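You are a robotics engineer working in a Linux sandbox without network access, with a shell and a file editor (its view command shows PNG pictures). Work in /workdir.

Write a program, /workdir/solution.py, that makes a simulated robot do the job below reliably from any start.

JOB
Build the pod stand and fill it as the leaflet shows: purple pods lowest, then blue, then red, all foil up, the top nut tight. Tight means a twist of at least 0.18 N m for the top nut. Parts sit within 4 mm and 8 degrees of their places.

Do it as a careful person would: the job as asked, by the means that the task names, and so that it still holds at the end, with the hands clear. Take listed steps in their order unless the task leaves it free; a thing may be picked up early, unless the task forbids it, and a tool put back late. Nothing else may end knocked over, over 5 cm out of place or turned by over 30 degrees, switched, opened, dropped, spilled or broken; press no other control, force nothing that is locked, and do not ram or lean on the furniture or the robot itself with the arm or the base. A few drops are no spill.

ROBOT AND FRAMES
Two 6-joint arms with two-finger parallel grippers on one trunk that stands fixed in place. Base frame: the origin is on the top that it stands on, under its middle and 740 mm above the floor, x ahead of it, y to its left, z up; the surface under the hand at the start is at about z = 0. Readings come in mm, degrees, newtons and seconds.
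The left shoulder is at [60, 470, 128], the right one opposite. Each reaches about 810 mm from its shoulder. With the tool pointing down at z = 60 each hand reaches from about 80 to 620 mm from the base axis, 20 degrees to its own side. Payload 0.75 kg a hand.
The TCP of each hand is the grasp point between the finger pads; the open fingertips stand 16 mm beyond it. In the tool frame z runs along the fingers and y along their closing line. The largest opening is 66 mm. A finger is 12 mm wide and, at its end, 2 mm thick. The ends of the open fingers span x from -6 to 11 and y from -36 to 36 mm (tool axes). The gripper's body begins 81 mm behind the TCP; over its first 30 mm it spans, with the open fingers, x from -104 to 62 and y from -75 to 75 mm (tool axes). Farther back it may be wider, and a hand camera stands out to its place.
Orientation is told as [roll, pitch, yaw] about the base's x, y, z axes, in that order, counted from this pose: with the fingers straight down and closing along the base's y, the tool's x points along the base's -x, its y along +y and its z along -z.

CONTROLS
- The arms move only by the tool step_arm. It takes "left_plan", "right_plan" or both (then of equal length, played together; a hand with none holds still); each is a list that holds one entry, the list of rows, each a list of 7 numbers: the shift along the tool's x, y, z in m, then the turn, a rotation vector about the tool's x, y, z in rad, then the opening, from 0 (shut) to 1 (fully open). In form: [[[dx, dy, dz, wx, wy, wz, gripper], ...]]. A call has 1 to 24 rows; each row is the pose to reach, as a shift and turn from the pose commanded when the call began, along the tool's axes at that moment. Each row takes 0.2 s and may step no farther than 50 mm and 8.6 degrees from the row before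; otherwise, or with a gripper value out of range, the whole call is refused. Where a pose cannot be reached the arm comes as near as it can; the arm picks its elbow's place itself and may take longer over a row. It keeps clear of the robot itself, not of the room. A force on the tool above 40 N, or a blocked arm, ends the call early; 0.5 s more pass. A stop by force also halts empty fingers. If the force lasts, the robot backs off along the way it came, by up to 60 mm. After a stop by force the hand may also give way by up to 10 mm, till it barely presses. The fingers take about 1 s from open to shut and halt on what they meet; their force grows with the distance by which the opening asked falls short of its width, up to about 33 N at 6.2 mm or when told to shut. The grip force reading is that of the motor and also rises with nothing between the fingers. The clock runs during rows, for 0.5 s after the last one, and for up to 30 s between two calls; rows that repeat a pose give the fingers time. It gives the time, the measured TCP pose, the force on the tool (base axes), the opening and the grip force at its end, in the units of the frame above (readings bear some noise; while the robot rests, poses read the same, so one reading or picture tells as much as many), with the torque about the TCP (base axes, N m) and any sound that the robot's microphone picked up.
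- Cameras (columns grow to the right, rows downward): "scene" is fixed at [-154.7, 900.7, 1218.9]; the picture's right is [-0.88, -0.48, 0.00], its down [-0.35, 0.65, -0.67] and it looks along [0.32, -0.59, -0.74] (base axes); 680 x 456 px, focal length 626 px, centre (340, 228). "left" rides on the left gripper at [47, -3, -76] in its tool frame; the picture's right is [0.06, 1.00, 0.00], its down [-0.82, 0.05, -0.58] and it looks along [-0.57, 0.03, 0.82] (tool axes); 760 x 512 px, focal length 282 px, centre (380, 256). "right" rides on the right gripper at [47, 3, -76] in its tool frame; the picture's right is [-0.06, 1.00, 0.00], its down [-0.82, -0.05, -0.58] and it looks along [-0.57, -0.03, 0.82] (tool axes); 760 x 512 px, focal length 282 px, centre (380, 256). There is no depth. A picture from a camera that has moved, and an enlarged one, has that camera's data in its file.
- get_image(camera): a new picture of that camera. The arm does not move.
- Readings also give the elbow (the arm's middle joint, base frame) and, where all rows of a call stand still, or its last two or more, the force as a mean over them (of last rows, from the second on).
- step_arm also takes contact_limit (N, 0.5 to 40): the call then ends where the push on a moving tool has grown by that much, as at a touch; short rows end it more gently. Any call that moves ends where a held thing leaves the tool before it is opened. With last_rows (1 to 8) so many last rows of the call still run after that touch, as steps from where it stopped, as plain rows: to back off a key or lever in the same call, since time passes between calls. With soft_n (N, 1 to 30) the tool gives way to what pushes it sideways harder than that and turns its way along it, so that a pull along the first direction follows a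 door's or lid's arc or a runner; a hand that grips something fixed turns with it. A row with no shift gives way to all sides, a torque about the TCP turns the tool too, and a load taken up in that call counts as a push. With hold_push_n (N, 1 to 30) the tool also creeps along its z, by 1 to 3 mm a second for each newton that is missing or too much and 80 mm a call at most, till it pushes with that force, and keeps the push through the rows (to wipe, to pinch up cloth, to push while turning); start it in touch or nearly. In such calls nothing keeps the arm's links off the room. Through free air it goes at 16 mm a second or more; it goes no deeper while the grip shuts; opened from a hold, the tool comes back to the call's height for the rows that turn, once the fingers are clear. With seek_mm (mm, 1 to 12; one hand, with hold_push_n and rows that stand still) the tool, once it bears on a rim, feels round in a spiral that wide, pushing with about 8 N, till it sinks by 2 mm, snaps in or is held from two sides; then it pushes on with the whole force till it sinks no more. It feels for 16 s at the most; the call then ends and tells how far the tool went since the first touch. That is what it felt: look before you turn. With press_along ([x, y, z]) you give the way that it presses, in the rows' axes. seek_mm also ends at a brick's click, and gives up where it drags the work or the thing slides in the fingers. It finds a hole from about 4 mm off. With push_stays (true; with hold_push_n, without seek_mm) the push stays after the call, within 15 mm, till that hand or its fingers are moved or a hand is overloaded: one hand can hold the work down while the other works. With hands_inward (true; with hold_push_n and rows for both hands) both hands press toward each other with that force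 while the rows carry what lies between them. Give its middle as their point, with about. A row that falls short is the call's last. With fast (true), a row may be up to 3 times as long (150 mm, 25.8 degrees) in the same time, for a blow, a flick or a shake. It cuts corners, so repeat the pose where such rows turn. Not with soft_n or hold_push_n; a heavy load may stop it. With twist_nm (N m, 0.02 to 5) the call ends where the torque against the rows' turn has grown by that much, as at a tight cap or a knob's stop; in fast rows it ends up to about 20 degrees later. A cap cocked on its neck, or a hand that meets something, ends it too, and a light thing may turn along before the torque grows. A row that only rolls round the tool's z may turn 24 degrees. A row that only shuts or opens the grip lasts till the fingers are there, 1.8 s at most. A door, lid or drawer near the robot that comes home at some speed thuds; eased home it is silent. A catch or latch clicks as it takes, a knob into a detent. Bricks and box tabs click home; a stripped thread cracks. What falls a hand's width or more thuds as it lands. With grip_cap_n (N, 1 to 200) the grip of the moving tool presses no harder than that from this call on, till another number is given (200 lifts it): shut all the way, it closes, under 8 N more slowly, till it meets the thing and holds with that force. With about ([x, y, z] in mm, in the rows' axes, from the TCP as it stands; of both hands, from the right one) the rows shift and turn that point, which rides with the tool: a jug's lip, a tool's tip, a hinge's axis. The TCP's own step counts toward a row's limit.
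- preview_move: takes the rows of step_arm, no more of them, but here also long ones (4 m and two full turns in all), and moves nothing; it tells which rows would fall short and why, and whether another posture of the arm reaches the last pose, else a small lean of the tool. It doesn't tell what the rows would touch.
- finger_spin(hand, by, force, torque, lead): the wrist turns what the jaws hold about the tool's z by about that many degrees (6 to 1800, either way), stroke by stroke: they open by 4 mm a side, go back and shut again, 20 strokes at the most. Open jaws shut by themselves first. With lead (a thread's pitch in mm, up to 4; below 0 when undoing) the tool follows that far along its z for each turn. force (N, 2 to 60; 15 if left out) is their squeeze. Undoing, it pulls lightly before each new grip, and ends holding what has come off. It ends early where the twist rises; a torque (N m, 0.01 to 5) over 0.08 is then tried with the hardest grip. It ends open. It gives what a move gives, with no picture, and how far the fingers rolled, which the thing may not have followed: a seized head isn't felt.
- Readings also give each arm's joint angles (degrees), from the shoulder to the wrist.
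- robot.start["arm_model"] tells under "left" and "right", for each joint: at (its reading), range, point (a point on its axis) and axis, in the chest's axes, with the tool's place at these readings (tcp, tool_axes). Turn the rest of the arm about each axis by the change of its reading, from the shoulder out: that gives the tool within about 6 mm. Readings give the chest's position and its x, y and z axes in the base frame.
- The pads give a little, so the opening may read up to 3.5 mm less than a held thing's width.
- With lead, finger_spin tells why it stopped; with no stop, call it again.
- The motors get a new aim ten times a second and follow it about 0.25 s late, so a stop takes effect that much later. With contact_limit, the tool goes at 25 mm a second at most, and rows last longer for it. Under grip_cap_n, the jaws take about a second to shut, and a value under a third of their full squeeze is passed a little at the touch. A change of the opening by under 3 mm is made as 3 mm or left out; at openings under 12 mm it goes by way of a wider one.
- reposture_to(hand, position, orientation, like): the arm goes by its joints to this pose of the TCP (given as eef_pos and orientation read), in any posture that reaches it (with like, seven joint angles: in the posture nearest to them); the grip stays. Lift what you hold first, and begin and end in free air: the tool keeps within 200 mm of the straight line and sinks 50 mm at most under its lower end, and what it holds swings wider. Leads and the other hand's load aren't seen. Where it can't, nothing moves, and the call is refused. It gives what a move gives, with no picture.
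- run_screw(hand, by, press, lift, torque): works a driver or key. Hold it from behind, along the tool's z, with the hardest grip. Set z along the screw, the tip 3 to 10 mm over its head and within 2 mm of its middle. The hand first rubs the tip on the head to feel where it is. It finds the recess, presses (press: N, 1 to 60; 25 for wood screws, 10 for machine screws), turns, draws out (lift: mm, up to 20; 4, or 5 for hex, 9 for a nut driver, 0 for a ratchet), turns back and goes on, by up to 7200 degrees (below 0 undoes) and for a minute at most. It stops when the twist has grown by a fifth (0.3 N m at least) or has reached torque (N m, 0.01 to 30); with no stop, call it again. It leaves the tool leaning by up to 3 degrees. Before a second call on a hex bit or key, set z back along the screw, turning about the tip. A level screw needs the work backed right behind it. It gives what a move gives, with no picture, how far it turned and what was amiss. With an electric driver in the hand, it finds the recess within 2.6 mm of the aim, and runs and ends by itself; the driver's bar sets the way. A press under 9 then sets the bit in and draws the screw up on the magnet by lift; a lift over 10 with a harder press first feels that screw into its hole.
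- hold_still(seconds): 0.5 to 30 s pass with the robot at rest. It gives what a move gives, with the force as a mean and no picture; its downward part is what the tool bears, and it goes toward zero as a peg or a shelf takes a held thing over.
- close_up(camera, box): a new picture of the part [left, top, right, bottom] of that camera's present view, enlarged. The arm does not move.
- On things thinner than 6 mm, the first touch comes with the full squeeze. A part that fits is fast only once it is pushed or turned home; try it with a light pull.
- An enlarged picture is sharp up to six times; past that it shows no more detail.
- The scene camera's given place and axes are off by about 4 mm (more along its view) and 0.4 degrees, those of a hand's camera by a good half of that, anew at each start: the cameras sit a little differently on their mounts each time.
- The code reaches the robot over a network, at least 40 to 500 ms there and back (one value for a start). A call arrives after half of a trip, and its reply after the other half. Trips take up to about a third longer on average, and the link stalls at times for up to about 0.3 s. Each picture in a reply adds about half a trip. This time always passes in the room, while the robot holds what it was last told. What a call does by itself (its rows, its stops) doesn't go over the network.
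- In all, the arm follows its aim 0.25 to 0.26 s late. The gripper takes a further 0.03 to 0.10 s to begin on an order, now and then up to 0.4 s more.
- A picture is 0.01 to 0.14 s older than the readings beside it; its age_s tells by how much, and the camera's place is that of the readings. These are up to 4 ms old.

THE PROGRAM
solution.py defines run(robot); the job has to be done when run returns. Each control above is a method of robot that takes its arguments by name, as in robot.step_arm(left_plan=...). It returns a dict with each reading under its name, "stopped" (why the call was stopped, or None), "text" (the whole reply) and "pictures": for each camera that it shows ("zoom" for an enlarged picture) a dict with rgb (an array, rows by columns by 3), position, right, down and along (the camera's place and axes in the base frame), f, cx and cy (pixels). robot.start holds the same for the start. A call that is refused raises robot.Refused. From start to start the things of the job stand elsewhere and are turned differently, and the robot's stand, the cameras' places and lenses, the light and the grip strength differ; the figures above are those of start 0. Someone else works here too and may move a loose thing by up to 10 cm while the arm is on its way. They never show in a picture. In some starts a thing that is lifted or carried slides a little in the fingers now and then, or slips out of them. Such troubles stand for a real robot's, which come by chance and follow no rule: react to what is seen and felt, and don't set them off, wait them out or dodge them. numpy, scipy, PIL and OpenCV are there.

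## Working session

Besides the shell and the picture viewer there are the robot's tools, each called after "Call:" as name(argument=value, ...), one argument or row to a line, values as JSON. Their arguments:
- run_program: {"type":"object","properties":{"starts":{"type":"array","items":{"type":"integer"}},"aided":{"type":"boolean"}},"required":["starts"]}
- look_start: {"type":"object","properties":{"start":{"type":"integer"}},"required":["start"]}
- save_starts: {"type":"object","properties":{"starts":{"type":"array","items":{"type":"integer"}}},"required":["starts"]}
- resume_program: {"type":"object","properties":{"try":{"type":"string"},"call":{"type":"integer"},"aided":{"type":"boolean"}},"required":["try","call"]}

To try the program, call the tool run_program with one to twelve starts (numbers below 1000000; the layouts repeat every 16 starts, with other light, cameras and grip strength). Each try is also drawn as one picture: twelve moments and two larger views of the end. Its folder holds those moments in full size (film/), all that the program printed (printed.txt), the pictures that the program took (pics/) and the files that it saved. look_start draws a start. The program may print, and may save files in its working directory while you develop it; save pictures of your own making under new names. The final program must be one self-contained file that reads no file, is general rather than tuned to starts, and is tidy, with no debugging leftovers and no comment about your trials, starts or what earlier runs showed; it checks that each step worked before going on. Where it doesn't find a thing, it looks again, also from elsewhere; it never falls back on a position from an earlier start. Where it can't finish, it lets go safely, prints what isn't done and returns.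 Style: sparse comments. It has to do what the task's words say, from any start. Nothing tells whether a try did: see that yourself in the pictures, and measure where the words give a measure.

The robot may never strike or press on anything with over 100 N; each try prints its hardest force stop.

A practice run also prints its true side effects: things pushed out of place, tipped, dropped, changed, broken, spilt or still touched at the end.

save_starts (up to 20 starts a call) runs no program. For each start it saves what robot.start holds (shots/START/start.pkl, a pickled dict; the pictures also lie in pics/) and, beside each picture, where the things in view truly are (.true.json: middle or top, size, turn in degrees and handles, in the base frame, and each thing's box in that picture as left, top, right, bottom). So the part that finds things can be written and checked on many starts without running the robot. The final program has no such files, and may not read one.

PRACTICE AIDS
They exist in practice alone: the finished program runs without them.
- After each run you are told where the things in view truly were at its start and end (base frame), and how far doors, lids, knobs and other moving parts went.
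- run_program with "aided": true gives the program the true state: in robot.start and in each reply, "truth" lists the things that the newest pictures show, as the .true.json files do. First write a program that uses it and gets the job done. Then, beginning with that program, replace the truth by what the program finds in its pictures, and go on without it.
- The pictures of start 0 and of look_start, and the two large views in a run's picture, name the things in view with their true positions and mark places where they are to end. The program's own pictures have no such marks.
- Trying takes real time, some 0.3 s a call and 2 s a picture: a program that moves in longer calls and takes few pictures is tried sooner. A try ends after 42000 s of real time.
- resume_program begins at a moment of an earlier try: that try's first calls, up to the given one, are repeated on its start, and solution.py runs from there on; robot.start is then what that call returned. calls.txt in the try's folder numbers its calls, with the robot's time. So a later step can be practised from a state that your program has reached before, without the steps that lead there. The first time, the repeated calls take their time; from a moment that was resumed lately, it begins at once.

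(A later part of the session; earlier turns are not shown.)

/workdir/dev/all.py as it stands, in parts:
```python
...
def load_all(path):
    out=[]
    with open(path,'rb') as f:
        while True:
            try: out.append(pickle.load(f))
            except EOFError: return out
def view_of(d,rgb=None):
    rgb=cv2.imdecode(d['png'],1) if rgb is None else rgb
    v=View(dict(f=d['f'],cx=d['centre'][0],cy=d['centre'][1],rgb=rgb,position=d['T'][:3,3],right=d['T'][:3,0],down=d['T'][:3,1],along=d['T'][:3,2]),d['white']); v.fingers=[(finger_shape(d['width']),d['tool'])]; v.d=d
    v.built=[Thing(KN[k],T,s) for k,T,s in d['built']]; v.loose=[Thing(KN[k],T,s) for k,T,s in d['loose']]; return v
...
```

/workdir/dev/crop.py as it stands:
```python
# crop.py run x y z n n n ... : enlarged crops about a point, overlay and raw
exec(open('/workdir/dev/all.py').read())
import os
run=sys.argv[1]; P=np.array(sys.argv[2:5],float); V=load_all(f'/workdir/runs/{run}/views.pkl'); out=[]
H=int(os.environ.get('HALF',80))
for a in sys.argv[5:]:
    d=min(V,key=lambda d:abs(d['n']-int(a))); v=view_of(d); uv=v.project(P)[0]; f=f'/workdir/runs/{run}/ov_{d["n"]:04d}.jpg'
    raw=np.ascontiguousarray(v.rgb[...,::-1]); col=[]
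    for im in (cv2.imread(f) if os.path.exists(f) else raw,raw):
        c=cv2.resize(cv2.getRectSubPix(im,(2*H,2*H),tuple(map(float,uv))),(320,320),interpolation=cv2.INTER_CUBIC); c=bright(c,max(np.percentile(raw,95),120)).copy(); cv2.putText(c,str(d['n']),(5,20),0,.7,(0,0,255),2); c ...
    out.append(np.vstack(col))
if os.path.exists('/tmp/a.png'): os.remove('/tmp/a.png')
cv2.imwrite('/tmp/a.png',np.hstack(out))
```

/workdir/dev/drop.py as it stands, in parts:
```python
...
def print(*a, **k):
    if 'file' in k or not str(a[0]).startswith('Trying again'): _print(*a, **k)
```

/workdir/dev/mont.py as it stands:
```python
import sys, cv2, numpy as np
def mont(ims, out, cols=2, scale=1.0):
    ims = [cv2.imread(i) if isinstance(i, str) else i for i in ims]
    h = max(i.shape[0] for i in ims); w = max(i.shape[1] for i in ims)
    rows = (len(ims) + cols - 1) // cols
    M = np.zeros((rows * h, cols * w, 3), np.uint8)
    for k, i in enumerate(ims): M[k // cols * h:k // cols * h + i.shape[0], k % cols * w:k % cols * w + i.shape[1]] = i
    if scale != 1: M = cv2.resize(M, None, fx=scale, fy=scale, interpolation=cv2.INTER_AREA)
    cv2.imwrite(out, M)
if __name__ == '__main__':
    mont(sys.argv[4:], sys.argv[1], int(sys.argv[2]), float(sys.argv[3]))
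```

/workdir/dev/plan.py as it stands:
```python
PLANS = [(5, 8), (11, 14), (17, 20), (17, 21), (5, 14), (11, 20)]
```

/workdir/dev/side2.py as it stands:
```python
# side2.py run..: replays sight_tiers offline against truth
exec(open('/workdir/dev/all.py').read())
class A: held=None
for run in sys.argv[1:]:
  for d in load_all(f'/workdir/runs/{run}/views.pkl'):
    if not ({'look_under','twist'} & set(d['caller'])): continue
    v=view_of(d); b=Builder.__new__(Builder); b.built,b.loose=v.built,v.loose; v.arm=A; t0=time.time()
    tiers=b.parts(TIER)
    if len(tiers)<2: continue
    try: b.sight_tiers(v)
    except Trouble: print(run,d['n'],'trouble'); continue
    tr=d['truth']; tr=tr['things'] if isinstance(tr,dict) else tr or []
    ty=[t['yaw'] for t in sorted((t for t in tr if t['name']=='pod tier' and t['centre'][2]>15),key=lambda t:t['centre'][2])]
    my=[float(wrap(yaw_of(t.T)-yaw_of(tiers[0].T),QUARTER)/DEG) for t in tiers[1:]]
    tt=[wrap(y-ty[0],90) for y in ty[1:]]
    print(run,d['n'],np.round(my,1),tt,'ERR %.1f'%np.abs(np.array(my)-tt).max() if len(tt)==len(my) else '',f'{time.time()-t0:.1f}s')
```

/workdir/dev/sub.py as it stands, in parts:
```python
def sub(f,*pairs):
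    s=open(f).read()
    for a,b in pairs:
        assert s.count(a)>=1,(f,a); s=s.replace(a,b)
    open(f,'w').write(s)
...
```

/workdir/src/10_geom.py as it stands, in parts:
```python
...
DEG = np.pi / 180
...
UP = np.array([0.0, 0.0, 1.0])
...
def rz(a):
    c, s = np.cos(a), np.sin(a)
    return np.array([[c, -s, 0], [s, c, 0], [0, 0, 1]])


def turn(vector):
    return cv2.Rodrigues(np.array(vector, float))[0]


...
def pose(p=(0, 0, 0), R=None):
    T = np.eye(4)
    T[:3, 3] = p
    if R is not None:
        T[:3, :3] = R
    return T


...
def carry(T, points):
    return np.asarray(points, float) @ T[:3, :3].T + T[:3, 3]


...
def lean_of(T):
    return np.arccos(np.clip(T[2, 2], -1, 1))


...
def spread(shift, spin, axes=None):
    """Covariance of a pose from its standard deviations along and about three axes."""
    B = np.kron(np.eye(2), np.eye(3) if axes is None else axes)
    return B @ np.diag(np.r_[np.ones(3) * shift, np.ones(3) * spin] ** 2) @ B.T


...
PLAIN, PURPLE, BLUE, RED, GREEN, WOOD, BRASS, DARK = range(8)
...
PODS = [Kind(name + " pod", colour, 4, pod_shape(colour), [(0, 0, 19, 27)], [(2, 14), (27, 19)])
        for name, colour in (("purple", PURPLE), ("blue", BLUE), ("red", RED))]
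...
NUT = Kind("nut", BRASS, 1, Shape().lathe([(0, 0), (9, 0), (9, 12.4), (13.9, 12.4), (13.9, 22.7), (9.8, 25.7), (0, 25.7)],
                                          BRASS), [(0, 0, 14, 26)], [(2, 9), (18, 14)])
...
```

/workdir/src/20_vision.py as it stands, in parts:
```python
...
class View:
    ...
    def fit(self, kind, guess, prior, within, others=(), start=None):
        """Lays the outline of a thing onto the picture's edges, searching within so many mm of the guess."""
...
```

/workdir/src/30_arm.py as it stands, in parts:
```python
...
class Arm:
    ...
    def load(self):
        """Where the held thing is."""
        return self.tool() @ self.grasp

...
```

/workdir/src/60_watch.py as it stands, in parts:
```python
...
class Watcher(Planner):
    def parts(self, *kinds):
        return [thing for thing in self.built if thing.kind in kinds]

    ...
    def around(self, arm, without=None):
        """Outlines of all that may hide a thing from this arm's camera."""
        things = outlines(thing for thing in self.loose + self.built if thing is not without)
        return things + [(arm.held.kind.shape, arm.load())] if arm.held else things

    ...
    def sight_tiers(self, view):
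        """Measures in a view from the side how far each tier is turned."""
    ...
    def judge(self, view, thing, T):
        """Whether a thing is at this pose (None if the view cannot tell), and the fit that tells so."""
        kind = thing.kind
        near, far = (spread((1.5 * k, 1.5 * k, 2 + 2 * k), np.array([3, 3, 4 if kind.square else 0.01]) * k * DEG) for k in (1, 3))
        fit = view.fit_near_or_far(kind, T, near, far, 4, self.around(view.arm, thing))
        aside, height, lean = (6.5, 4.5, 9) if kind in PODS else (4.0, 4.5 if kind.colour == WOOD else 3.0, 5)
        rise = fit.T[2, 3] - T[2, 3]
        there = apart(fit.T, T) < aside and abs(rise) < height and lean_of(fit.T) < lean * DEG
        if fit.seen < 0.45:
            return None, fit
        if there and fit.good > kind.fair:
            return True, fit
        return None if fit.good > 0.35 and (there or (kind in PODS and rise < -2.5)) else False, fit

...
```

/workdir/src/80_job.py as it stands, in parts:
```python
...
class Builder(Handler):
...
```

```bash
cd /workdir && python - <<'EOF'
exec(open('dev/sub.py').read())
sub('src/60_watch.py', ("else (4.0, 4.5 if kind.colour == WOOD else 3.0, 5)", "else (4.0, 3.0 if kind is NUT else 4.5, 5)"))
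EOF
echo 'PLANS = [(17, 21), (11, 14), (5, 8), (11, 21)]' > dev/plan.py; : > dev/counter; dev/build.sh dev/hook.py dev/plan.py dev/tip.py; cat src/30_arm.py
```

```text
2193 solution.py


# ---------------------------------------------------------------- arms

UPPER, FORE, HAND, BEND = 305.94, 300.0, 199.7, 11.31 * DEG
JOINT_RANGE = np.array([(-168, 168), (-100, 66), (10, 168), (-168, 168), (20, 120), (-168, 168)]) * DEG
OPEN = 66.0
# how far the joint zeros, the foot's place and lean and the camera's mount may be from what is read
ERROR_SPREAD = np.r_[np.array([0.5, 0.5, 0.5, 3, 3, 3]) * DEG, 7, 7, 3, 0.3 * DEG, 0.3 * DEG, 3, 3, 3, [0.3 * DEG] * 3]


def tool_of(q):
    fore = rz(q[0]) @ ry(q[1] + q[2])
    R = fore @ rz(q[3]) @ ry(q[4]) @ rz(q[5])
    return pose(UPPER * (rz(q[0]) @ ry(q[1] + BEND))[:, 2] + FORE * fore[:, 2] + HAND * R[:, 2], R)


def joints_of(T):
    wrist = T[:3, 3] - HAND * T[:3, 2]
    d = np.linalg.norm(wrist)
    lean = np.arctan2(np.hypot(wrist[0], wrist[1]), wrist[2])
    a, b = (np.arccos(np.clip((u * u + d * d - v * v) / (2 * u * d), -1, 1)) for u, v in ((UPPER, FORE), (FORE, UPPER)))
    swing = np.arctan2(wrist[1], wrist[0])
    M = (rz(swing) @ ry(lean + b)).T @ T[:3, :3]
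    return np.array([swing, lean - a - BEND, a + b + BEND, np.arctan2(M[1, 2], M[0, 2]),
                     np.arccos(np.clip(M[2, 2], -1, 1)), np.arctan2(M[2, 1], -M[2, 0])]) if a > 0 else None


class Friction:
    """Learns by how much each motor's aim has to lead its joint."""

    def __init__(self):
        self.extra = np.zeros((6, 2))  # added to the sag and to the drag
        self.cov = np.tile(np.eye(2) * (0.15 * DEG) ** 2, (6, 1, 1))

    def band(self, q):
        T = tool_of(q)
        out = rz(q[0])[:, 0]
        load = (UPPER * np.sin(q[1] + BEND) + out @ (2 * T[:3, 3] - HAND * T[:3, 2])) / 1070
        sag = np.array([0, -1.05 * load, -0.57, 0, -0.45 * out @ T[:3, 2], 0]) * DEG
        drag = np.array([0.25, 0.7 * max(load, 0.3), 0.42, 0.12, 0.13, 0.25]) * DEG
        return sag + self.extra[:, 0], np.maximum(drag + self.extra[:, 1], 0.03 * DEG)

    def learn(self, before, q, aim, side):
        sag, drag = self.band(q)
        surprise = aim - q - sag - side * drag
        travel = min(np.abs(q - before).max() / (20 * DEG), 1)
        for j in np.flatnonzero((np.abs(side) > 0.99) & (((q - before) * side > 0.3 * DEG) | (surprise * side > 0))):
            P = self.cov[j] + np.diag([0.02 + 0.06 * travel, 0.015]) ** 2 * DEG ** 2
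            h = np.array([1, side[j]])
            gain = P @ h / (h @ P @ h + ((0.09 if j < 3 else 0.18) * DEG) ** 2)
            self.extra[j] = np.clip(self.extra[j] + gain * surprise[j], -0.7 * DEG, 0.7 * DEG)
            self.cov[j] = P - np.outer(gain, h @ P)


class Interrupted(Trouble):
    """The robot ended a move early."""


class Arm:
    def __init__(self, robot, side):
        self.robot, self.side = robot, side
        self.sign = 1 if side == "left" else -1
        self.shoulder = pose((60, 470 * self.sign, 128))
        self.errors = np.zeros(len(ERROR_SPREAD))
        self.friction = Friction()
        self.opening = OPEN
        self.held = self.grip = self.grasp = self.aim = None
        self.attempts = 0  # to seat the held thing
        self.note(robot.start)
        picture = robot.start["pictures"][side]
        self.white = table_colour(picture["rgb"])
        self.mount = inverse(self.shoulder @ tool_of(self.q)) @ View(picture, self.white).told

    def note(self, reply):
        self.reply = reply
        R = Rotation.from_euler("xyz", self.reading("orientation"), degrees=True).as_matrix() @ TOOL_DOWN
        self.q = joints_of(inverse(self.shoulder) @ pose(self.reading("eef_pos"), R))
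        self.width = float(self.reading("grip_width"))

    def reading(self, name):
        return np.array(self.reply[f"{self.side}_{name}"], float)

    def foot(self, errors):
        return nudged(self.shoulder, errors[6:9], (errors[9], errors[10], 0))

    def tool(self, q=None, errors=None):
        """Where the tool truly is at these joint readings."""
        q, errors = self.q if q is None else q, self.errors if errors is None else errors
        return self.foot(errors) @ tool_of(q + errors[:6])

    def camera(self, q, errors):
        return self.tool(q, errors) @ self.mount @ pose(errors[11:14], turn(errors[14:17]))

    def joints(self, T):
        q = joints_of(inverse(self.foot(self.errors)) @ T)
        if q is not None:
            q = q - self.errors[:6]
            if (JOINT_RANGE[:, 0] < q).all() and (q < JOINT_RANGE[:, 1]).all():
                return q

    def load(self):
        """Where the held thing is."""
        return self.tool() @ self.grasp

    def look(self, towards=None, zoom=1.0):
        """A picture, enlarged around a point if one is given."""
        if towards is None:
            picture = self.robot.get_image(camera=self.side)["pictures"][self.side]
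        else:
            whole = View(self.robot.start["pictures"][self.side], self.white)
            whole.T = self.camera(self.q, self.errors)
            half = whole.size / zoom / 2
            middle = np.clip(whole.project(towards)[0], half, whole.size - half)
            box = [int(round(v)) for v in np.r_[middle - half, middle + half]]
            picture = self.robot.close_up(camera=self.side, box=box)["pictures"]["zoom"]
        view = View(picture, self.white)
        view.arm = self
        view.q = self.q = joints_of(inverse(self.shoulder) @ view.told @ inverse(self.mount))
        view.T = self.camera(self.q, self.errors)
        view.fingers = [(finger_shape(self.width), self.tool())]
        return view

    def anchor(self):
        """Gives the motors a known aim at the place where the arm is."""
        aim = self.q + self.friction.band(self.q)[0]
        T = self.shoulder @ tool_of(aim)
        angles = Rotation.from_matrix(T[:3, :3] @ TOOL_DOWN).as_euler("xyz", degrees=True)
        try:
            self.note(self.robot.reposture_to(hand=self.side, position=T[:3, 3].tolist(), orientation=angles.tolist(),
                                              like=self.reading("joint angles").tolist()))
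        except self.robot.Refused:
            aim = self.q
        self.aim = aim

    def play(self, aims, **options):
        back = inverse(tool_of(self.aim))
        steps = [back @ tool_of(aim) for aim in aims]
        rows = [np.r_[T[:3, 3] / 1000, turn_of(T[:3, :3]), self.opening / OPEN].tolist() for T in steps]
        try:
            self.note(self.robot.step_arm(**{self.side + "_plan": [rows]}, **options))
        except self.robot.Refused as refusal:
            self.aim = None
            raise Trouble(f"a move was refused: {refusal}")
        self.aim = aims[-1]
        if self.reply["stopped"] or "out of reach" in self.reply["text"]:
            self.aim = None
            raise Interrupted(self.reply["stopped"] or "a pose is out of reach")

    def follow(self, path, stride=34.0, touching=False, **options):
        """Eases through a list of joint positions, at most stride mm a row."""
        fine = [self.q]
        for q in path:
            fine += list(np.linspace(fine[-1], q, 2 + int(np.abs(q - fine[-1]).max() / (3 * DEG)))[1:])
        tools = [tool_of(q) for q in fine]
        steps = np.array([difference(B, A) for A, B in zip(tools, tools[1:])])
        rows = np.maximum(np.linalg.norm(steps[:, :3], axis=1) / stride,
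                          np.linalg.norm(steps[:, 3:], axis=1) / min(stride * 0.5 * DEG, 6.3 * DEG))
        along = np.r_[0, np.cumsum(rows + 1e-9)]
        bounds = np.linspace(0, along[-1], 2 + int(along[-1] / 20))
        for begin, end in zip(bounds, bounds[1:]):
            n = int(np.ceil(end - begin))
            shares = np.r_[0.5, np.ones(n - 1), 0.5] if n > 1 else np.ones(1)
            marks = begin + (end - begin) * np.cumsum(shares) / shares.sum()
            stations = [np.array([np.interp(m, along, c) for c in np.transpose(fine)]) for m in marks]
            self.lead(stations, touching, **options)

    def lead(self, stations, touching=False, **options):
        """One row for each station, with the motors aimed ahead by what weight and friction take."""
        if any(q is None for q in stations):
            raise Trouble("a pose is out of reach")
        if self.aim is None:
            self.anchor()
        before = last = self.q
        sag, drag = self.friction.band(last)
        side = np.clip((self.aim - last - sag) / drag, -1, 1)
        aims = []
        for q in stations:
            side = np.clip(side + (q - last) / (np.array([3, 3, 4, 15, 15, 25]) * 0.01 * DEG), -1, 1)
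            sag, drag = self.friction.band(q)
            aims.append(q + sag + 0.95 * side * drag)
            last = q
        self.play(aims + aims[-1:], **options)
        if not touching:
            self.friction.learn(before, self.q, self.aim, side)

    def line(self, T, start=None):
        """Joint positions along the straight way to a tool pose, or None where it is out of reach."""
        start = self.tool() if start is None else start
        d = difference(T, start)
        n = 1 + int(max(np.linalg.norm(d[:3]) / 8, np.linalg.norm(d[3:]) / (4 * DEG)))
        path = [self.joints(nudged(start, d[:3] * k / n, d[3:] * k / n)) for k in range(1, n + 1)]
        return None if any(q is None for q in path) else path

    def glide(self, T, stride=16.0, start=None, **options):
        path = self.line(T, start)
        if path is None:
            raise Trouble("a pose is out of reach")
        self.follow(path, stride, **options)

    def settle(self, T, within, tries, **options):
        for _ in range(tries):
            d = difference(T, self.tool()) / (1, 1, 1.5, 1.2 * DEG, 1.2 * DEG, 1.2 * DEG)
            if max(np.linalg.norm(d[:3]), np.linalg.norm(d[3:])) < within:
                break
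            self.glide(T, 8.0, **options)

    def set_fingers(self, opening, force=200):
        if self.aim is None:
            self.anchor()
        self.opening = min(opening, OPEN)
        self.play([self.aim] * 2, grip_cap_n=force)
```

Call:
run_program(
  starts=[2,7,4,9],
  aided=true,
)

```text
start 2: the program ran to its end; ended at 1815 s after 767 calls; force stops 0; side effects: none; picture: runs/044_start2/film.png
truly, at the start (base frame, mm): pod tier middle [146.0, 218.0, 7.0], turned 111.0 degrees; ristretto coffee pod middle [92.0, -331.0, 14.0], turned 45.0 degrees; ristretto coffee pod middle [495.0, -125.0, 14.0], turned 56.0 degrees; ristretto coffee pod middle [509.0, -364.0, 14.0], turned 31.0 degrees; ristretto coffee pod middle [298.0, -328.0, 14.0], turned -21.0 degrees; post middle [276.0, 91.0, 37.0], turned 174.0 degrees; pod tier middle [258.0, 414.0, 7.0], turned -163.0 degrees; lungo coffee pod middle [433.0, -363.0, 14.0], turned -66.0 degrees; lungo coffee pod middle [231.0, -183.0, 14.0], turned 60.0 degrees; lungo coffee pod middle [337.0, -206.0, 14.0], turned -148.0 degrees; lungo coffee pod middle [486.0, -438.0, 14.0], turned 81.0 degrees; post middle [377.0, 165.0, 37.0], turned -133.0 degrees; pod tier middle [619.0, 53.0, 7.0], turned 83.0 degrees; decaf coffee pod middle [329.0, -478.0, 14.0], turned 112.0 degrees; decaf coffee pod middle [389.0, -445.0, 14.0], turned 87.0 degrees; decaf coffee pod middle [480.0, -196.0, 14.0], turned -84.0 degrees
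truly, at the end (base frame, mm): pod tier middle [345.0, -30.0, 23.0], turned 90.0 degrees; ristretto coffee pod middle [344.0, -78.0, 34.0], turned 120.0 degrees; ristretto coffee pod middle [298.0, -31.0, 34.0], turned 86.0 degrees; ristretto coffee pod middle [346.0, 17.0, 34.0], turned 74.0 degrees; ristretto coffee pod middle [393.0, -31.0, 34.0], turned 39.0 degrees; post middle [345.0, -31.0, 125.0], turned 180.0 degrees; pod tier middle [345.0, -30.0, 81.0], turned 177.0 degrees; lungo coffee pod middle [348.0, 17.0, 92.0], turned 21.0 degrees; lungo coffee pod middle [393.0, -33.0, 92.0], turned 88.0 degrees; lungo coffee pod middle [342.0, -78.0, 92.0], turned -93.0 degrees; lungo coffee pod middle [297.0, -27.0, 92.0], turned 170.0 degrees; post middle [345.0, -30.0, 67.0], turned 180.0 degrees; pod tier middle [345.0, -31.0, 139.0], turned 89.0 degrees; decaf coffee pod middle [346.0, 18.0, 150.0], turned -142.0 degrees; decaf coffee pod middle [345.0, -79.0, 149.0], turned 178.0 degrees; decaf coffee pod middle [297.0, -30.0, 150.0], turned -55.0 degrees
Trying again: tip failed.
Trying again: the nut does not sit right.
The stand is built and filled, and its nut is tight.

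start 7: the program ran to its end; ended at 3160 s after 1570 calls; force stops 0; side effects: none; picture: runs/044_start7/film.png
truly, at the start (base frame, mm): pod tier middle [182.0, 219.0, 7.0], turned 6.0 degrees; ristretto coffee pod middle [477.0, -289.0, 14.0], turned -6.0 degrees; ristretto coffee pod middle [228.0, -79.0, 14.0], turned 137.0 degrees; ristretto coffee pod middle [366.0, -356.0, 14.0], turned -80.0 degrees; ristretto coffee pod middle [71.0, -267.0, 14.0], turned 151.0 degrees; post middle [126.0, 34.0, 37.0], turned -93.0 degrees; pod tier middle [377.0, 459.0, 7.0], turned 16.0 degrees; lungo coffee pod middle [241.0, -394.0, 14.0], turned 96.0 degrees; lungo coffee pod middle [240.0, -476.0, 14.0], turned 132.0 degrees; lungo coffee pod middle [470.0, -19.0, 14.0], turned 79.0 degrees; lungo coffee pod middle [388.0, -143.0, 14.0], turned -120.0 degrees; post middle [571.0, 181.0, 37.0], turned 32.0 degrees; pod tier middle [425.0, 264.0, 7.0], turned -72.0 degrees; decaf coffee pod middle [513.0, -476.0, 14.0], turned -174.0 degrees; decaf coffee pod middle [358.0, -482.0, 14.0], turned -173.0 degrees; decaf coffee pod middle [279.0, -269.0, 14.0], turned 22.0 degrees
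truly, at the end (base frame, mm): pod tier middle [345.0, 19.0, 81.0], turned 88.0 degrees; ristretto coffee pod middle [346.0, -29.0, 34.0], turned 28.0 degrees; ristretto coffee pod middle [343.0, 67.0, 34.0], turned 108.0 degrees; ristretto coffee pod middle [393.0, 21.0, 34.0], turned -78.0 degrees; ristretto coffee pod middle [297.0, 19.0, 34.0], turned 31.0 degrees; post middle [346.0, 19.0, 125.0], turned -91.0 degrees; pod tier middle [346.0, 20.0, 139.0], turned -91.0 degrees; lungo coffee pod middle [343.0, -28.0, 92.0], turned 127.0 degrees; lungo coffee pod middle [297.0, 21.0, 91.0], turned 169.0 degrees; lungo coffee pod middle [347.0, 67.0, 92.0], turned 79.0 degrees; post middle [345.0, 20.0, 67.0], turned 0.0 degrees; pod tier middle [345.0, 20.0, 23.0], turned -88.0 degrees; decaf coffee pod middle [298.0, 20.0, 149.0], turned -113.0 degrees; decaf coffee pod middle [344.0, -28.0, 149.0], turned -27.0 degrees; decaf coffee pod middle [346.0, 67.0, 150.0], turned 50.0 degrees; decaf coffee pod middle [393.0, 19.0, 150.0], turned 55.0 degrees
Trying again: the top post does not enter its seat.
Trying again: the top post does not enter its seat.
The stand is built and filled, and its nut is tight.

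start 4: the program ran to its end; ended at 1600 s after 798 calls; force stops 0; side effects: none; picture: runs/044_start4/film.png
truly, at the start (base frame, mm): pod tier middle [175.0, 202.0, 7.0], turned -167.0 degrees; ristretto coffee pod middle [473.0, -475.0, 14.0], turned -139.0 degrees; ristretto coffee pod middle [176.0, -125.0, 14.0], turned 153.0 degrees; ristretto coffee pod middle [396.0, -478.0, 14.0], turned -154.0 degrees; ristretto coffee pod middle [352.0, -148.0, 14.0], turned -177.0 degrees; post middle [420.0, -87.0, 37.0], turned 160.0 degrees; pod tier middle [248.0, 484.0, 7.0], turned 79.0 degrees; lungo coffee pod middle [460.0, -171.0, 14.0], turned 177.0 degrees; lungo coffee pod middle [410.0, -245.0, 14.0], turned 135.0 degrees; lungo coffee pod middle [223.0, 22.0, 14.0], turned -115.0 degrees; lungo coffee pod middle [259.0, -250.0, 14.0], turned 173.0 degrees; post middle [506.0, 61.0, 37.0], turned 3.0 degrees; pod tier middle [457.0, 205.0, 7.0], turned -74.0 degrees; decaf coffee pod middle [290.0, -453.0, 14.0], turned 78.0 degrees; decaf coffee pod middle [488.0, -359.0, 14.0], turned -3.0 degrees; decaf coffee pod middle [282.0, -111.0, 14.0], turned 158.0 degrees
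truly, at the end (base frame, mm): pod tier middle [345.0, 20.0, 81.0], turned 176.0 degrees; ristretto coffee pod middle [346.0, 67.0, 34.0], turned -108.0 degrees; ristretto coffee pod middle [298.0, 20.0, 34.0], turned -138.0 degrees; ristretto coffee pod middle [346.0, -28.0, 34.0], turned 170.0 degrees; post middle [345.0, 20.0, 67.0], turned 178.0 degrees; pod tier middle [345.0, 20.0, 139.0], turned -2.0 degrees; lungo coffee pod middle [342.0, -27.0, 92.0], turned -173.0 degrees; lungo coffee pod middle [348.0, 67.0, 92.0], turned -169.0 degrees; lungo coffee pod middle [298.0, 23.0, 92.0], turned -119.0 degrees; post middle [345.0, 20.0, 125.0], turned -1.0 degrees; pod tier middle [345.0, 20.0, 23.0], turned -90.0 degrees; decaf coffee pod middle [347.0, 67.0, 149.0], turned -177.0 degrees; decaf coffee pod middle [344.0, -28.0, 150.0], turned 10.0 degrees; decaf coffee pod middle [393.0, 18.0, 149.0], turned 127.0 degrees; decaf coffee pod middle [298.0, 21.0, 150.0], turned 146.0 degrees; threaded post middle [345.0, 20.0, 183.0], turned -3.0 degrees
Trying again: the tier is no longer there.
The stand is built and filled, and its nut is tight.

start 9: the program ran to its end; ended at 1571 s after 765 calls; force stops 0; side effects: none; picture: runs/044_start9/film.png
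truly, at the start (base frame, mm): pod tier middle [284.0, 164.0, 7.0], turned -24.0 degrees; ristretto coffee pod middle [405.0, -138.0, 14.0], turned 87.0 degrees; ristretto coffee pod middle [492.0, -236.0, 14.0], turned 165.0 degrees; ristretto coffee pod middle [299.0, -521.0, 14.0], turned -134.0 degrees; ristretto coffee pod middle [303.0, -432.0, 14.0], turned 105.0 degrees; post middle [478.0, -80.0, 37.0], turned -112.0 degrees; pod tier middle [260.0, 392.0, 7.0], turned -55.0 degrees; lungo coffee pod middle [221.0, -471.0, 14.0], turned 157.0 degrees; lungo coffee pod middle [346.0, -204.0, 14.0], turned -49.0 degrees; lungo coffee pod middle [425.0, -241.0, 14.0], turned -10.0 degrees; lungo coffee pod middle [110.0, -136.0, 14.0], turned -160.0 degrees; post middle [563.0, -59.0, 37.0], turned 56.0 degrees; pod tier middle [539.0, 163.0, 7.0], turned -3.0 degrees; decaf coffee pod middle [152.0, -75.0, 14.0], turned 86.0 degrees; decaf coffee pod middle [414.0, -338.0, 14.0], turned -52.0 degrees; decaf coffee pod middle [460.0, -435.0, 14.0], turned 150.0 degrees
truly, at the end (base frame, mm): pod tier middle [345.0, -30.0, 81.0], turned -1.0 degrees; ristretto coffee pod middle [296.0, -30.0, 34.0], turned 105.0 degrees; ristretto coffee pod middle [345.0, 18.0, 34.0], turned -165.0 degrees; ristretto coffee pod middle [392.0, -30.0, 34.0], turned -27.0 degrees; ristretto coffee pod middle [345.0, -78.0, 34.0], turned 106.0 degrees; post middle [345.0, -30.0, 67.0], turned -90.0 degrees; pod tier middle [345.0, -30.0, 139.0], turned 177.0 degrees; lungo coffee pod middle [393.0, -31.0, 92.0], turned -38.0 degrees; lungo coffee pod middle [298.0, -29.0, 92.0], turned 11.0 degrees; lungo coffee pod middle [346.0, 17.0, 92.0], turned 48.0 degrees; lungo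 coffee pod middle [344.0, -78.0, 92.0], turned 121.0 degrees; post middle [345.0, -30.0, 125.0], turned -1.0 degrees; pod tier middle [345.0, -30.0, 23.0], turned 0.0 degrees; decaf coffee pod middle [348.0, 18.0, 150.0], turned 22.0 degrees; decaf coffee pod middle [343.0, -76.0, 155.0], turned -54.0 degrees; decaf coffee pod middle [393.0, -33.0, 149.0], turned 148.0 degrees
The stand is built and filled, and its nut is tight.
```

```bash
cd /workdir && for s in 2 7 4 9; do echo "-- $s"; grep -h 'TIP\|TROUBLE\|^END\|look_under\|review' runs/044_start$s/log.txt | cut -c1-150; done
```

```text
-- 2
TIP plan {'pod': 5, 'stage': 8, 'rng': Generator(PCG64) at 0x7FDA19405460}
 >#70 look_under 
  #70 look_under built 2
TIP #164 []
TROUBLE #164 tip failed
  #167 review []
 >#215 look_under 
  #218 review [('p', 0), ('p', 0)]
  #221 review [('p', 0)]
  #223 review []
  #223 look_under built 8
 >#368 look_under 
  #371 review [('p', 0), ('p', 0), ('b', 0), ('b', 0)]
  #374 review [('p', 0), ('b', 0)]
  #377 review [('p', 0), ('b', 0)]
  #382 review []
  #382 look_under built 14
 >#534 look_under 
  #537 review [('p', 0), ('p', 0), ('b', 0), ('b', 0), ('r', 0), ('r', 0)]
  #540 review [('p', 0), ('b', 0)]
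  #543 review []
  #543 look_under built 20
TROUBLE #567 the nut does not sit right
  #569 review []
 >#757 look_under 
  #760 review [('p', 0), ('p', 0), ('b', 0), ('b', 0), ('r', 0), ('r', 0)]
  #763 review [('p', 0), ('b', 0)]
  #766 review []
  #766 look_under built 21
END #767 t 1815.1 cpu 234
-- 7
TIP plan {'pod': 11, 'stage': 21, 'rng': Generator(PCG64) at 0x7FF842A598C0}
 >#76 look_under 
  #76 look_under built 2
 >#218 look_under 
  #220 review [('p', 0), ('p', 0)]
  #223 review []
  #223 look_under built 8
TIP #314 [('lungo', [296.0, 18.0, 97.0], 31)]
 >#369 look_under 
  #371 review [('p', 0), ('p', 0), ('b', 0), ('b', 0)]
  #374 review [('p', 0), ('b', 0)]
  #376 review []
  #376 look_under built 14
 >#536 look_under 
  #539 review [('p', 0), ('p', 0), ('b', 0), ('b', 0), ('r', 0), ('r', 0)]
  #542 review [('p', 0), ('b', 0)]
  #544 review []
  #544 look_under built 20
 >#751 look_under 
  #754 review [('p', 0), ('p', 0), ('b', 0), ('b', 0), ('b', 1), ('r', 0), ('r', 0)]
  #757 review [('p', 0), ('b', 0), ('b', 2), ('r', 0)]
  #760 review [('b', 2)]
  #763 review [('b', 2)]
 >#763 forget blue pod [297.4  29.2  78.6] lean 0['strike_off', 'look_under', 'advance']
  #763 look_under built 20
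 >#1113 look_under 
  #1115 review [('p', 0), ('p', 0), ('b', 0), ('b', 0)]
  #1118 review [('p', 0), ('b', 0)]
  #1120 review []
  #1120 look_under built 14
TROUBLE #1257 the top post does not enter its seat
  #1264 review []
TROUBLE #1278 the top post does not enter its seat
  #1285 review []
 >#1337 look_under 
  #1340 review [('p', 0), ('p', 0), ('b', 0), ('b', 0), ('r', 0), ('r', 0)]
  #1343 review [('p', 0), ('b', 0)]
  #1345 review []
  #1345 look_under built 20
 >#1560 look_under 
  #1563 review [('p', 0), ('p', 0), ('b', 0), ('b', 0), ('r', 0), ('r', 0)]
  #1566 review [('p', 0), ('b', 0), ('r', 0)]
  #1569 review []
  #1569 look_under built 21
END #1570 t 3159.7 cpu 425
-- 4
TIP plan {'pod': 11, 'stage': 14, 'rng': Generator(PCG64) at 0x7F101085D540}
 >#72 look_under 
  #72 look_under built 2
 >#211 look_under 
  #213 review [('p', 0), ('p', 0)]
  #216 review []
  #216 look_under built 8
TIP #302 [('lungo', [394.0, 21.0, 98.0], 37)]
 >#354 look_under 
  #356 review [('p', 0), ('p', 0), ('b', 0), ('b', 0)]
  #359 review [('p', 0), ('b', 1)]
  #362 review [('b', 3)]
  #366 review [('b', 5)]
 >#366 forget blue pod [400.7  27.   78.3] lean 1['strike_off', 'look_under', 'advance']
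  #366 look_under built 13
TROUBLE #439 the tier is no longer there
  #444 review []
 >#473 look_under 
  #475 review [('p', 0), ('p', 0), ('b', 0), ('b', 0)]
  #478 review [('p', 0), ('b', 0)]
  #480 review []
  #480 look_under built 14
 >#628 look_under 
  #630 review [('p', 0), ('p', 0), ('b', 0), ('b', 0), ('r', 0)]
  #633 review [('p', 0), ('b', 0)]
  #636 review []
  #636 look_under built 20
 >#788 look_under 
  #791 review [('p', 0), ('p', 0), ('b', 0), ('b', 0), ('r', 0), ('r', 0)]
  #794 review [('p', 0), ('b', 0), ('r', 0)]
  #797 review []
  #797 look_under built 21
END #798 t 1599.6 cpu 255
-- 9
TIP plan {'pod': 17, 'stage': 21, 'rng': Generator(PCG64) at 0x7F63FC8CD460}
 >#73 look_under 
  #73 look_under built 2
 >#214 look_under 
  #216 review [('p', 0), ('p', 0)]
  #219 review [('p', 0)]
  #221 review [('p', 0)]
  #224 review []
  #224 look_under built 8
 >#372 look_under 
  #374 review [('p', 0), ('p', 0), ('b', 0), ('b', 0)]
  #377 review [('p', 0), ('b', 0)]
  #379 review [('p', 0), ('b', 0)]
  #384 review []
  #384 look_under built 14
TIP #475 [('decaf', [346.0, -78.0, 155.0], 34)]
 >#531 look_under 
  #533 review [('p', 0), ('p', 0), ('b', 0), ('b', 0), ('r', 0)]
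  #536 review [('p', 0), ('b', 0)]
  #539 review []
  #539 look_under built 20
 >#753 look_under 
  #756 review [('p', 0), ('p', 0), ('b', 0), ('b', 0), ('r', 0), ('r', 0)]
  #759 review [('p', 0), ('b', 0), ('r', 0), ('r', 1)]
  #761 review [('r', 0), ('r', 1)]
  #764 review [('r', 1)]
  #764 look_under built 21
END #765 t 1571.1 cpu 251
```

```bash
cd /workdir && grep 'judge red\|review\|sight_tiers \[' runs/044_start9/log.txt | tail -22 | cut -c1-150; rm -f /tmp/a.png; HALF=60 python dev/crop.py 044_start9 343 -76 155 756 759 761 764
```

```text
    fit#756 judge red pod good 0.80 seen 0.11 size 23 d [ 0.9 -0.6  3.3 -0.9  0.3 -0. ]
    fit#756 judge red pod good 0.00 seen 0.00 size 0 d [0. 0. 0. 0. 0. 0.]
    fit#756 judge red pod good 0.72 seen 0.16 size 36 d [-1.7 -0.2 -5.4 -8.5  2.3  0. ]
  #756 review [('p', 0), ('p', 0), ('b', 0), ('b', 0), ('r', 0), ('r', 0)]
  #759 sight_tiers [-1.8, -3.4]
    fit#759 judge red pod good 0.79 seen 0.18 size 37 d [ 1.5 -1.8  0.6  0.4  0.3 -0. ]
    fit#759 judge red pod good 0.95 seen 0.16 size 35 d [ 2.2 -3.1 -0.4 -3.5 -2.3  0. ]
    fit#759 judge red pod good 0.36 seen 0.71 size 168 d [ 0.2 -0.8 -2.1 -2.6 -3.  -0. ]
    fit#759 judge red pod good 0.61 seen 0.75 size 177 d [  1.6  -3.2   2.3 -20.7  -3.4   0. ]
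  #759 review [('p', 0), ('b', 0), ('r', 0), ('r', 1)]
  #761 sight_tiers [-1.6, -2.7]
    fit#761 judge red pod good 0.54 seen 0.60 size 135 d [ 0.2  0.9 -1.  -0.  -0.6 -0. ]
    fit#761 judge red pod good 0.52 seen 0.60 size 132 d [ 0.1  2.6 -1.6  0.2 -0.6 -0. ]
    fit#761 judge red pod good 0.53 seen 0.71 size 171 d [-0.8  0.5 -2.5 -8.  -0.2 -0. ]
    fit#761 judge red pod good 0.59 seen 0.80 size 202 d [  0.2  -5.3   3.3 -19.9   0.2   0. ]
  #761 review [('r', 0), ('r', 1)]
  #764 sight_tiers [-1.7, -3.1]
    fit#764 judge red pod good 0.78 seen 0.71 size 161 d [-0.  -0.4 -0.5  1.6 -0.  -0. ]
    fit#764 judge red pod good 0.79 seen 0.71 size 160 d [-0.1 -0.9 -0.7  1.5  0.  -0. ]
    fit#764 judge red pod good 0.00 seen 0.00 size 0 d [0. 0. 0. 0. 0. 0.]
    fit#764 judge red pod good 0.41 seen 0.16 size 33 d [ 1.2 -0.1 -5.  -6.7  8.4  0. ]
  #764 review [('r', 1)]
```

View /tmp/a.png

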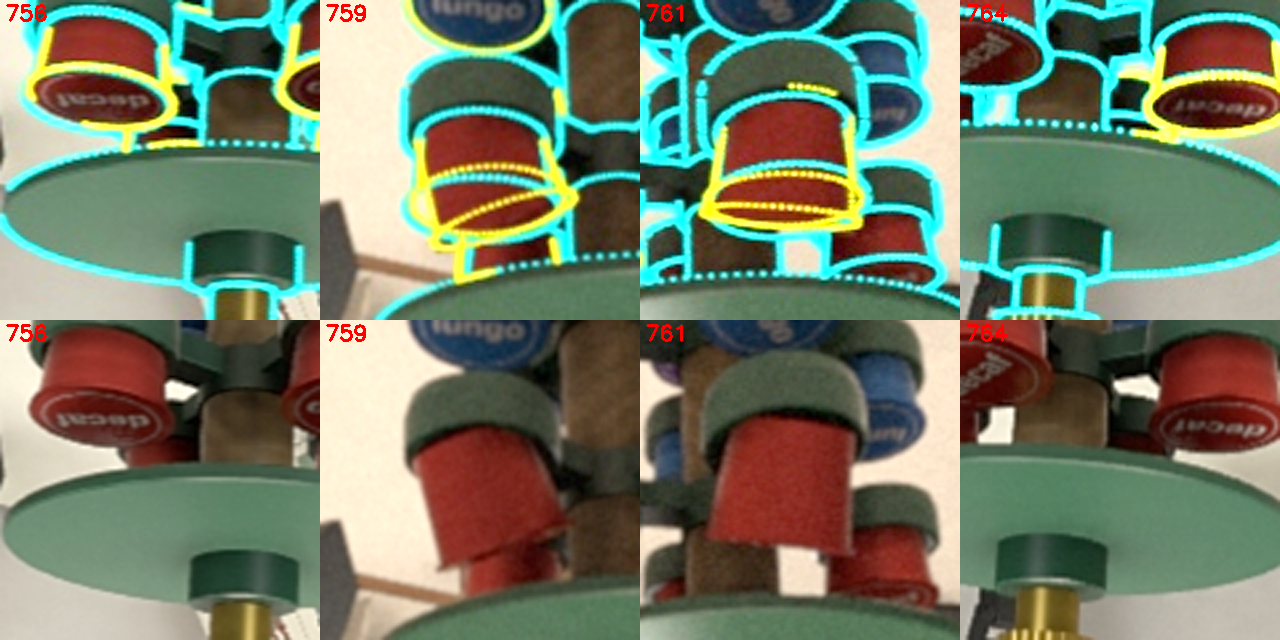

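```bash
cd /workdir && grep -h -B1 'look_under built' runs/04[2-4]*/log.txt | grep review | sed 's/.*review//' | sort | uniq -c; cat > dev/side3.py <<'EOF'
# side3.py run..: pod verdicts in side views against truth, with explicit tipped hypotheses
exec(open('/workdir/dev/all.py').read())
class A: held=None
out=[]
for run in sys.argv[2:]:
  for d in load_all(f'/workdir/runs/{run}/views.pkl'):
    if 'look_under' not in d['caller']: continue
    v=view_of(d); b=Builder.__new__(Builder); b.built,b.loose=v.built,v.loose; v.arm=A
    try: b.sight_tiers(v)
    except Trouble: continue
    tr=d['truth']; tr=tr['things'] if isinstance(tr,dict) else tr or []
    for pod in b.parts(*PODS):
        c=carry(pod.T,UP*13.5); m=[t for t in tr if 'coffee' in t['name'] and np.linalg.norm(np.array(t['centre'])-c)<30]
        if not m: continue
        r,f=b.judge(v,pod,pod.T)
        if f.seen<0.45: continue
        oth=b.around(A,pod); best=None
        for lie in range(0,360,45):
            R=turn(rz(lie*DEG)[:,1]*30*DEG); G=pose(c+5*UP-R@(UP*13.5),R)
            g=v.fit(pod.kind,G,spread(3,8*DEG),4,oth)
            if best is None or g.good>best.good: best=g
        out.append((run,d['n'],pod.kind.name[0],m[0]['tilt'],r,f.good,f.seen,lean_of(f.T)/DEG,best.good,best.seen,lean_of(best.T)/DEG))
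pickle.dump(out,open(sys.argv[1],'wb'))
EOF
(python dev/side3.py /tmp/s3a.pkl 042_start2 042_start3 042_start5 042_start7 042_start8 & python dev/side3.py /tmp/s3b.pkl 042_start10 044_start2 044_start4 044_start7 044_start9; wait)
python - <<'EOF'
import pickle,collections
o=pickle.load(open('/tmp/s3a.pkl','rb'))+pickle.load(open('/tmp/s3b.pkl','rb'))
print(collections.Counter((x[3]>8,x[4]) for x in o))
for x in o:
    if x[3]>8 or x[4] is not True: print(x[:5],' '.join(f'{a:.2f}' for a in x[5:]))
EOF
```

```text
      1  [('r', 1)]
     35  []
Counter({(False, True): 567, (True, False): 16, (False, None): 11, (True, None): 1})
('042_start3', 540, 'r', 0, None) 0.51 0.71 1.20 0.45 0.97 14.55
('042_start3', 545, 'r', 0, None) 0.57 0.58 1.57 0.65 0.51 12.62
('042_start8', 393, 'b', 31, False) 0.95 0.89 31.96 0.96 0.70 45.27
('042_start8', 573, 'b', 31, False) 0.94 0.90 31.56 0.95 0.89 31.74
('042_start8', 573, 'r', 0, None) 0.46 0.72 0.57 0.48 0.68 11.38
('042_start8', 576, 'b', 31, False) 0.87 0.75 30.31 0.85 0.76 30.66
('042_start8', 985, 'r', 0, None) 0.49 0.71 0.60 0.45 0.75 10.24
('042_start8', 1187, 'r', 0, None) 0.59 0.50 0.55 0.71 0.39 9.31
('042_start10', 583, 'r', 0, None) 0.79 0.66 13.83 0.49 1.00 15.00
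('042_start10', 583, 'r', 0, None) 0.59 0.71 1.04 0.45 0.78 16.08
('042_start10', 591, 'r', 0, None) 0.59 0.59 1.94 0.65 0.49 11.55
('044_start2', 537, 'r', 0, None) 0.84 0.45 1.59 0.73 0.23 29.88
('044_start4', 359, 'b', 36, False) 0.87 0.49 33.84 1.00 0.35 36.46
('044_start4', 362, 'b', 36, False) 0.89 0.82 34.07 0.85 0.80 35.09
('044_start4', 366, 'b', 36, False) 0.95 0.86 35.49 0.96 0.86 35.51
('044_start7', 371, 'b', 29, False) 0.75 0.89 29.70 0.75 0.90 29.76
('044_start7', 374, 'b', 29, False) 0.95 0.72 27.66 0.95 0.70 28.22
('044_start7', 376, 'b', 29, False) 0.69 0.53 28.59 0.81 0.43 60.01
('044_start7', 539, 'b', 28, False) 0.77 0.77 28.44 0.78 0.77 28.71
('044_start7', 539, 'r', 0, None) 0.53 0.46 0.99 0.62 0.36 14.77
('044_start7', 542, 'b', 28, False) 0.85 0.73 28.79 0.82 0.73 28.94
('044_start7', 544, 'b', 28, False) 0.87 0.57 31.01 0.88 0.53 34.01
('044_start7', 754, 'b', 24, False) 0.87 0.68 23.75 0.91 0.67 24.65
('044_start7', 757, 'b', 24, False) 0.78 0.75 24.66 0.80 0.76 24.62
('044_start9', 536, 'r', 32, False) 0.93 0.74 30.12 0.95 0.74 30.57
('044_start9', 759, 'r', 27, False) 0.61 0.75 21.60 0.76 0.91 27.01
('044_start9', 761, 'r', 0, None) 0.54 0.60 0.58 0.65 0.48 10.81
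('044_start9', 761, 'r', 27, None) 0.53 0.71 8.64 0.95 0.95 23.66
```

```bash
cd /workdir && sed -n 1,110p src/10_geom.py; sed -n 250,330p src/10_geom.py
```

```text
"""Builds the pod stand and fills it, guided by the two hand cameras.

Lengths are in mm, angles in rad, poses are 4x4 matrices in the base frame.
"""
from functools import lru_cache

import cv2
import numpy as np
from scipy.ndimage import gaussian_filter1d
from scipy.spatial import ConvexHull
from scipy.spatial.distance import cdist
from scipy.spatial.transform import Rotation

DEG = np.pi / 180
QUARTER = np.pi / 2
UP = np.array([0.0, 0.0, 1.0])
TOOL_DOWN = np.diag([-1.0, 1.0, -1.0])


class Trouble(Exception):
    """A step did not work."""


# ---------------------------------------------------------------- geometry

def unit(v):
    return v / np.maximum(np.linalg.norm(v, axis=-1, keepdims=True), 1e-12)


def ry(a):
    c, s = np.cos(a), np.sin(a)
    return np.array([[c, 0, s], [0, 1, 0], [-s, 0, c]])


def rz(a):
    c, s = np.cos(a), np.sin(a)
    return np.array([[c, -s, 0], [s, c, 0], [0, 0, 1]])


def turn(vector):
    return cv2.Rodrigues(np.array(vector, float))[0]


def turn_of(R):
    return Rotation.from_matrix(R).as_rotvec()


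def pose(p=(0, 0, 0), R=None):
    T = np.eye(4)
    T[:3, 3] = p
    if R is not None:
        T[:3, :3] = R
    return T


def inverse(T):
    return pose(-T[:3, :3].T @ T[:3, 3], T[:3, :3].T)


def carry(T, points):
    return np.asarray(points, float) @ T[:3, :3].T + T[:3, 3]


def nudged(T, shift=(0, 0, 0), spin=(0, 0, 0)):
    return pose(T[:3, 3] + shift, turn(spin) @ T[:3, :3])


def raised(T, dz):
    return pose(T[:3, 3] + dz * UP, T[:3, :3])


def difference(T, reference):
    return np.r_[T[:3, 3] - reference[:3, 3], turn_of(T[:3, :3] @ reference[:3, :3].T)]


def apart(A, B):
    return float(np.hypot(*(A[:2, 3] - B[:2, 3])))


def wrap(a, period=2 * np.pi):
    return (a + period / 2) % period - period / 2


def yaw_of(T):
    return np.arctan2(T[1, 0] - T[0, 1], T[0, 0] + T[1, 1])


def lean_of(T):
    return np.arccos(np.clip(T[2, 2], -1, 1))


def lie_of(T):
    """The direction in which a thing's axis leans."""
    return np.arctan2(T[1, 2], T[0, 2])


def turned(T, yaw):
    return nudged(T, spin=yaw * UP)


def standing(x, y, z=0.0, yaw=0.0):
    return pose((x, y, z), rz(yaw))


def hand_pose(p, heading, tilt):
    """Fingers close level and point down, leaning by tilt towards the heading."""
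    return pose(p, rz(heading) @ ry(-tilt) @ TOOL_DOWN)


def heading_of(H):


def ring(radius, z, n):
    a = (np.arange(n) + 0.5) * 2 * np.pi / n
    return np.c_[radius * np.cos(a), radius * np.sin(a), np.full(n, float(z))]


PLAIN, PURPLE, BLUE, RED, GREEN, WOOD, BRASS, DARK = range(8)
CUPS = [48 * rz(k * QUARTER)[:, 0] for k in range(4)]


def with_peg(shape, z):
    return shape.block([(7, 7, z), (7, 7, z + 28.5), (5.6, 5.6, z + 30)], PLAIN, creases=(1, 2))


def pod_shape(colour):
    return Shape().lathe([(0, 0), (14.45, 0), (17.5, 26.7), (19, 26.7), (19, 27.4), (0, 27.4)], colour)


def tier_shape():
    shape = Shape().lathe([(0, 0), (16, 0), (16, 14), (0, 14)], GREEN).square_hole(7.2, 14, UP)
    cup = [(0, 0.3), (19, 0.3), (19.9, 2.6), (19.9, 13.3), (19, 14.1), (17, 14.1), (16.35, 13.3), (16.35, 4)]
    for k, at in enumerate(CUPS):
        shape.lathe(cup, GREEN, at, creases=(6,))
        shape.block([(8, 7, 0.7), (8, 7, 8.3)], GREEN, at * 22 / 48, k * QUARTER)
    return shape


def post_body():
    return Shape().lathe([(0, 0), (14, 0), (14, 44), (0, 44)], WOOD).square_hole(7.3, 0, -UP)


def top_post_shape():
    shape = post_body().lathe([(0, 44), (4.8, 44), (4.8, 59), (0, 59)], BRASS)
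    return shape.lathe([(0, 59), (3.8, 59), (3.8, 72.3), (3.1, 73), (0, 73)], PLAIN)


class Kind:
    def __init__(self, name, colour, count, shape, drums, sections, square=False):
        self.name, self.colour, self.count, self.shape, self.square = name, colour, count, shape, square
        self.drums = np.array(drums, float)  # upright cylinders (x, y, radius, top) that enclose it
        self.sections = [(z, [(0, 0, r)] if r else self.drums[:, :3]) for z, r in sections]
        self.height = self.drums[:, 3].max()
        self.radius = (np.hypot(self.drums[:, 0], self.drums[:, 1]) + self.drums[:, 2]).max()
        self.core = self.drums[0, 3] / 2 * UP
        self.steady = (33 if colour in (PURPLE, BLUE, RED) else 15) * DEG  # let go at less lean, it rocks upright
        # the shares of its outline that a true fit bears out at least, and that a false fit does not reach
        self.fair, self.convincing = (0.45, 0.6) if colour == BRASS or len(drums) > 2 else (0.6, 0.88)

    def resting(self, R, point):
        """The pose with this turn in which the thing's core is above a point and its lowest part level with it."""
        lowest = (np.vstack(self.shape.corners) @ R[2]).min()
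        return pose(np.r_[(point - R @ self.core)[:2], point[2] - lowest], R)


PODS = [Kind(name + " pod", colour, 4, pod_shape(colour), [(0, 0, 19, 27)], [(2, 14), (27, 19)])
        for name, colour in (("purple", PURPLE), ("blue", BLUE), ("red", RED))]
BASE = Kind("base", DARK, 1, with_peg(Shape().lathe([(0, 0), (68, 0), (68, 13), (65, 16), (0, 16)], DARK), 16),
            [(0, 0, 68, 16), (0, 0, 10, 46)], [(10, 68)], True)
TIER = Kind("tier", GREEN, 3, tier_shape(), [(0, 0, 16, 14)] + [(c[0], c[1], 20, 14) for c in CUPS], [(8, None)], True)
POST = Kind("post", WOOD, 2, with_peg(post_body(), 44), [(0, 0, 14, 44), (0, 0, 10, 74)], [(2, 14), (34, 14)], True)
TOP_POST = Kind("top post", WOOD, 1, top_post_shape(), [(0, 0, 14, 44), (0, 0, 5, 73)], [(2, 14), (34, 14)])
LID = Kind("lid", GREEN, 1, Shape().lathe([(0, 0), (68, 0), (68, 3.5), (16, 3.5), (16, 16.5), (5.5, 17), (5.5, 0)],
                                          GREEN, creases=(5,)), [(0, 0, 68, 3), (0, 0, 16, 17)], [(2, 68)])
NUT = Kind("nut", BRASS, 1, Shape().lathe([(0, 0), (9, 0), (9, 12.4), (13.9, 12.4), (13.9, 22.7), (9.8, 25.7), (0, 25.7)],
                                          BRASS), [(0, 0, 14, 26)], [(2, 9), (18, 14)])
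SOCKET = Kind("socket", WOOD, 0, Shape().lathe([(0, 0), (14, 0), (14, 3)], WOOD).square_hole(7.3, 0, -UP),
              [(0, 0, 14, 3)], [], True)
KINDS = [BASE, TIER, LID, POST, TOP_POST, NUT] + PODS


def finger_shape(width):
    """Both fingers and their carriages in the tool frame, a little oversize."""
    blade = [(x * a, y, z) for x in (-1, 1) for a, y, z in
             ((8, 0, 17.5), (8, 4, 17.5), (16, 25, -25), (19, 0, -58), (19, 37, -58))]
    carriage = [(x, y, z) for x in (-30, 30) for y in (0, 50) for z in (-50, -81)]
    shape = Shape()
    for side in (-1, 1):
        for points in (blade, carriage):
            shape.hull((np.array(points) + (0, width / 2 + 0.5, 0)) * (1, side, 1))
    return shape
```

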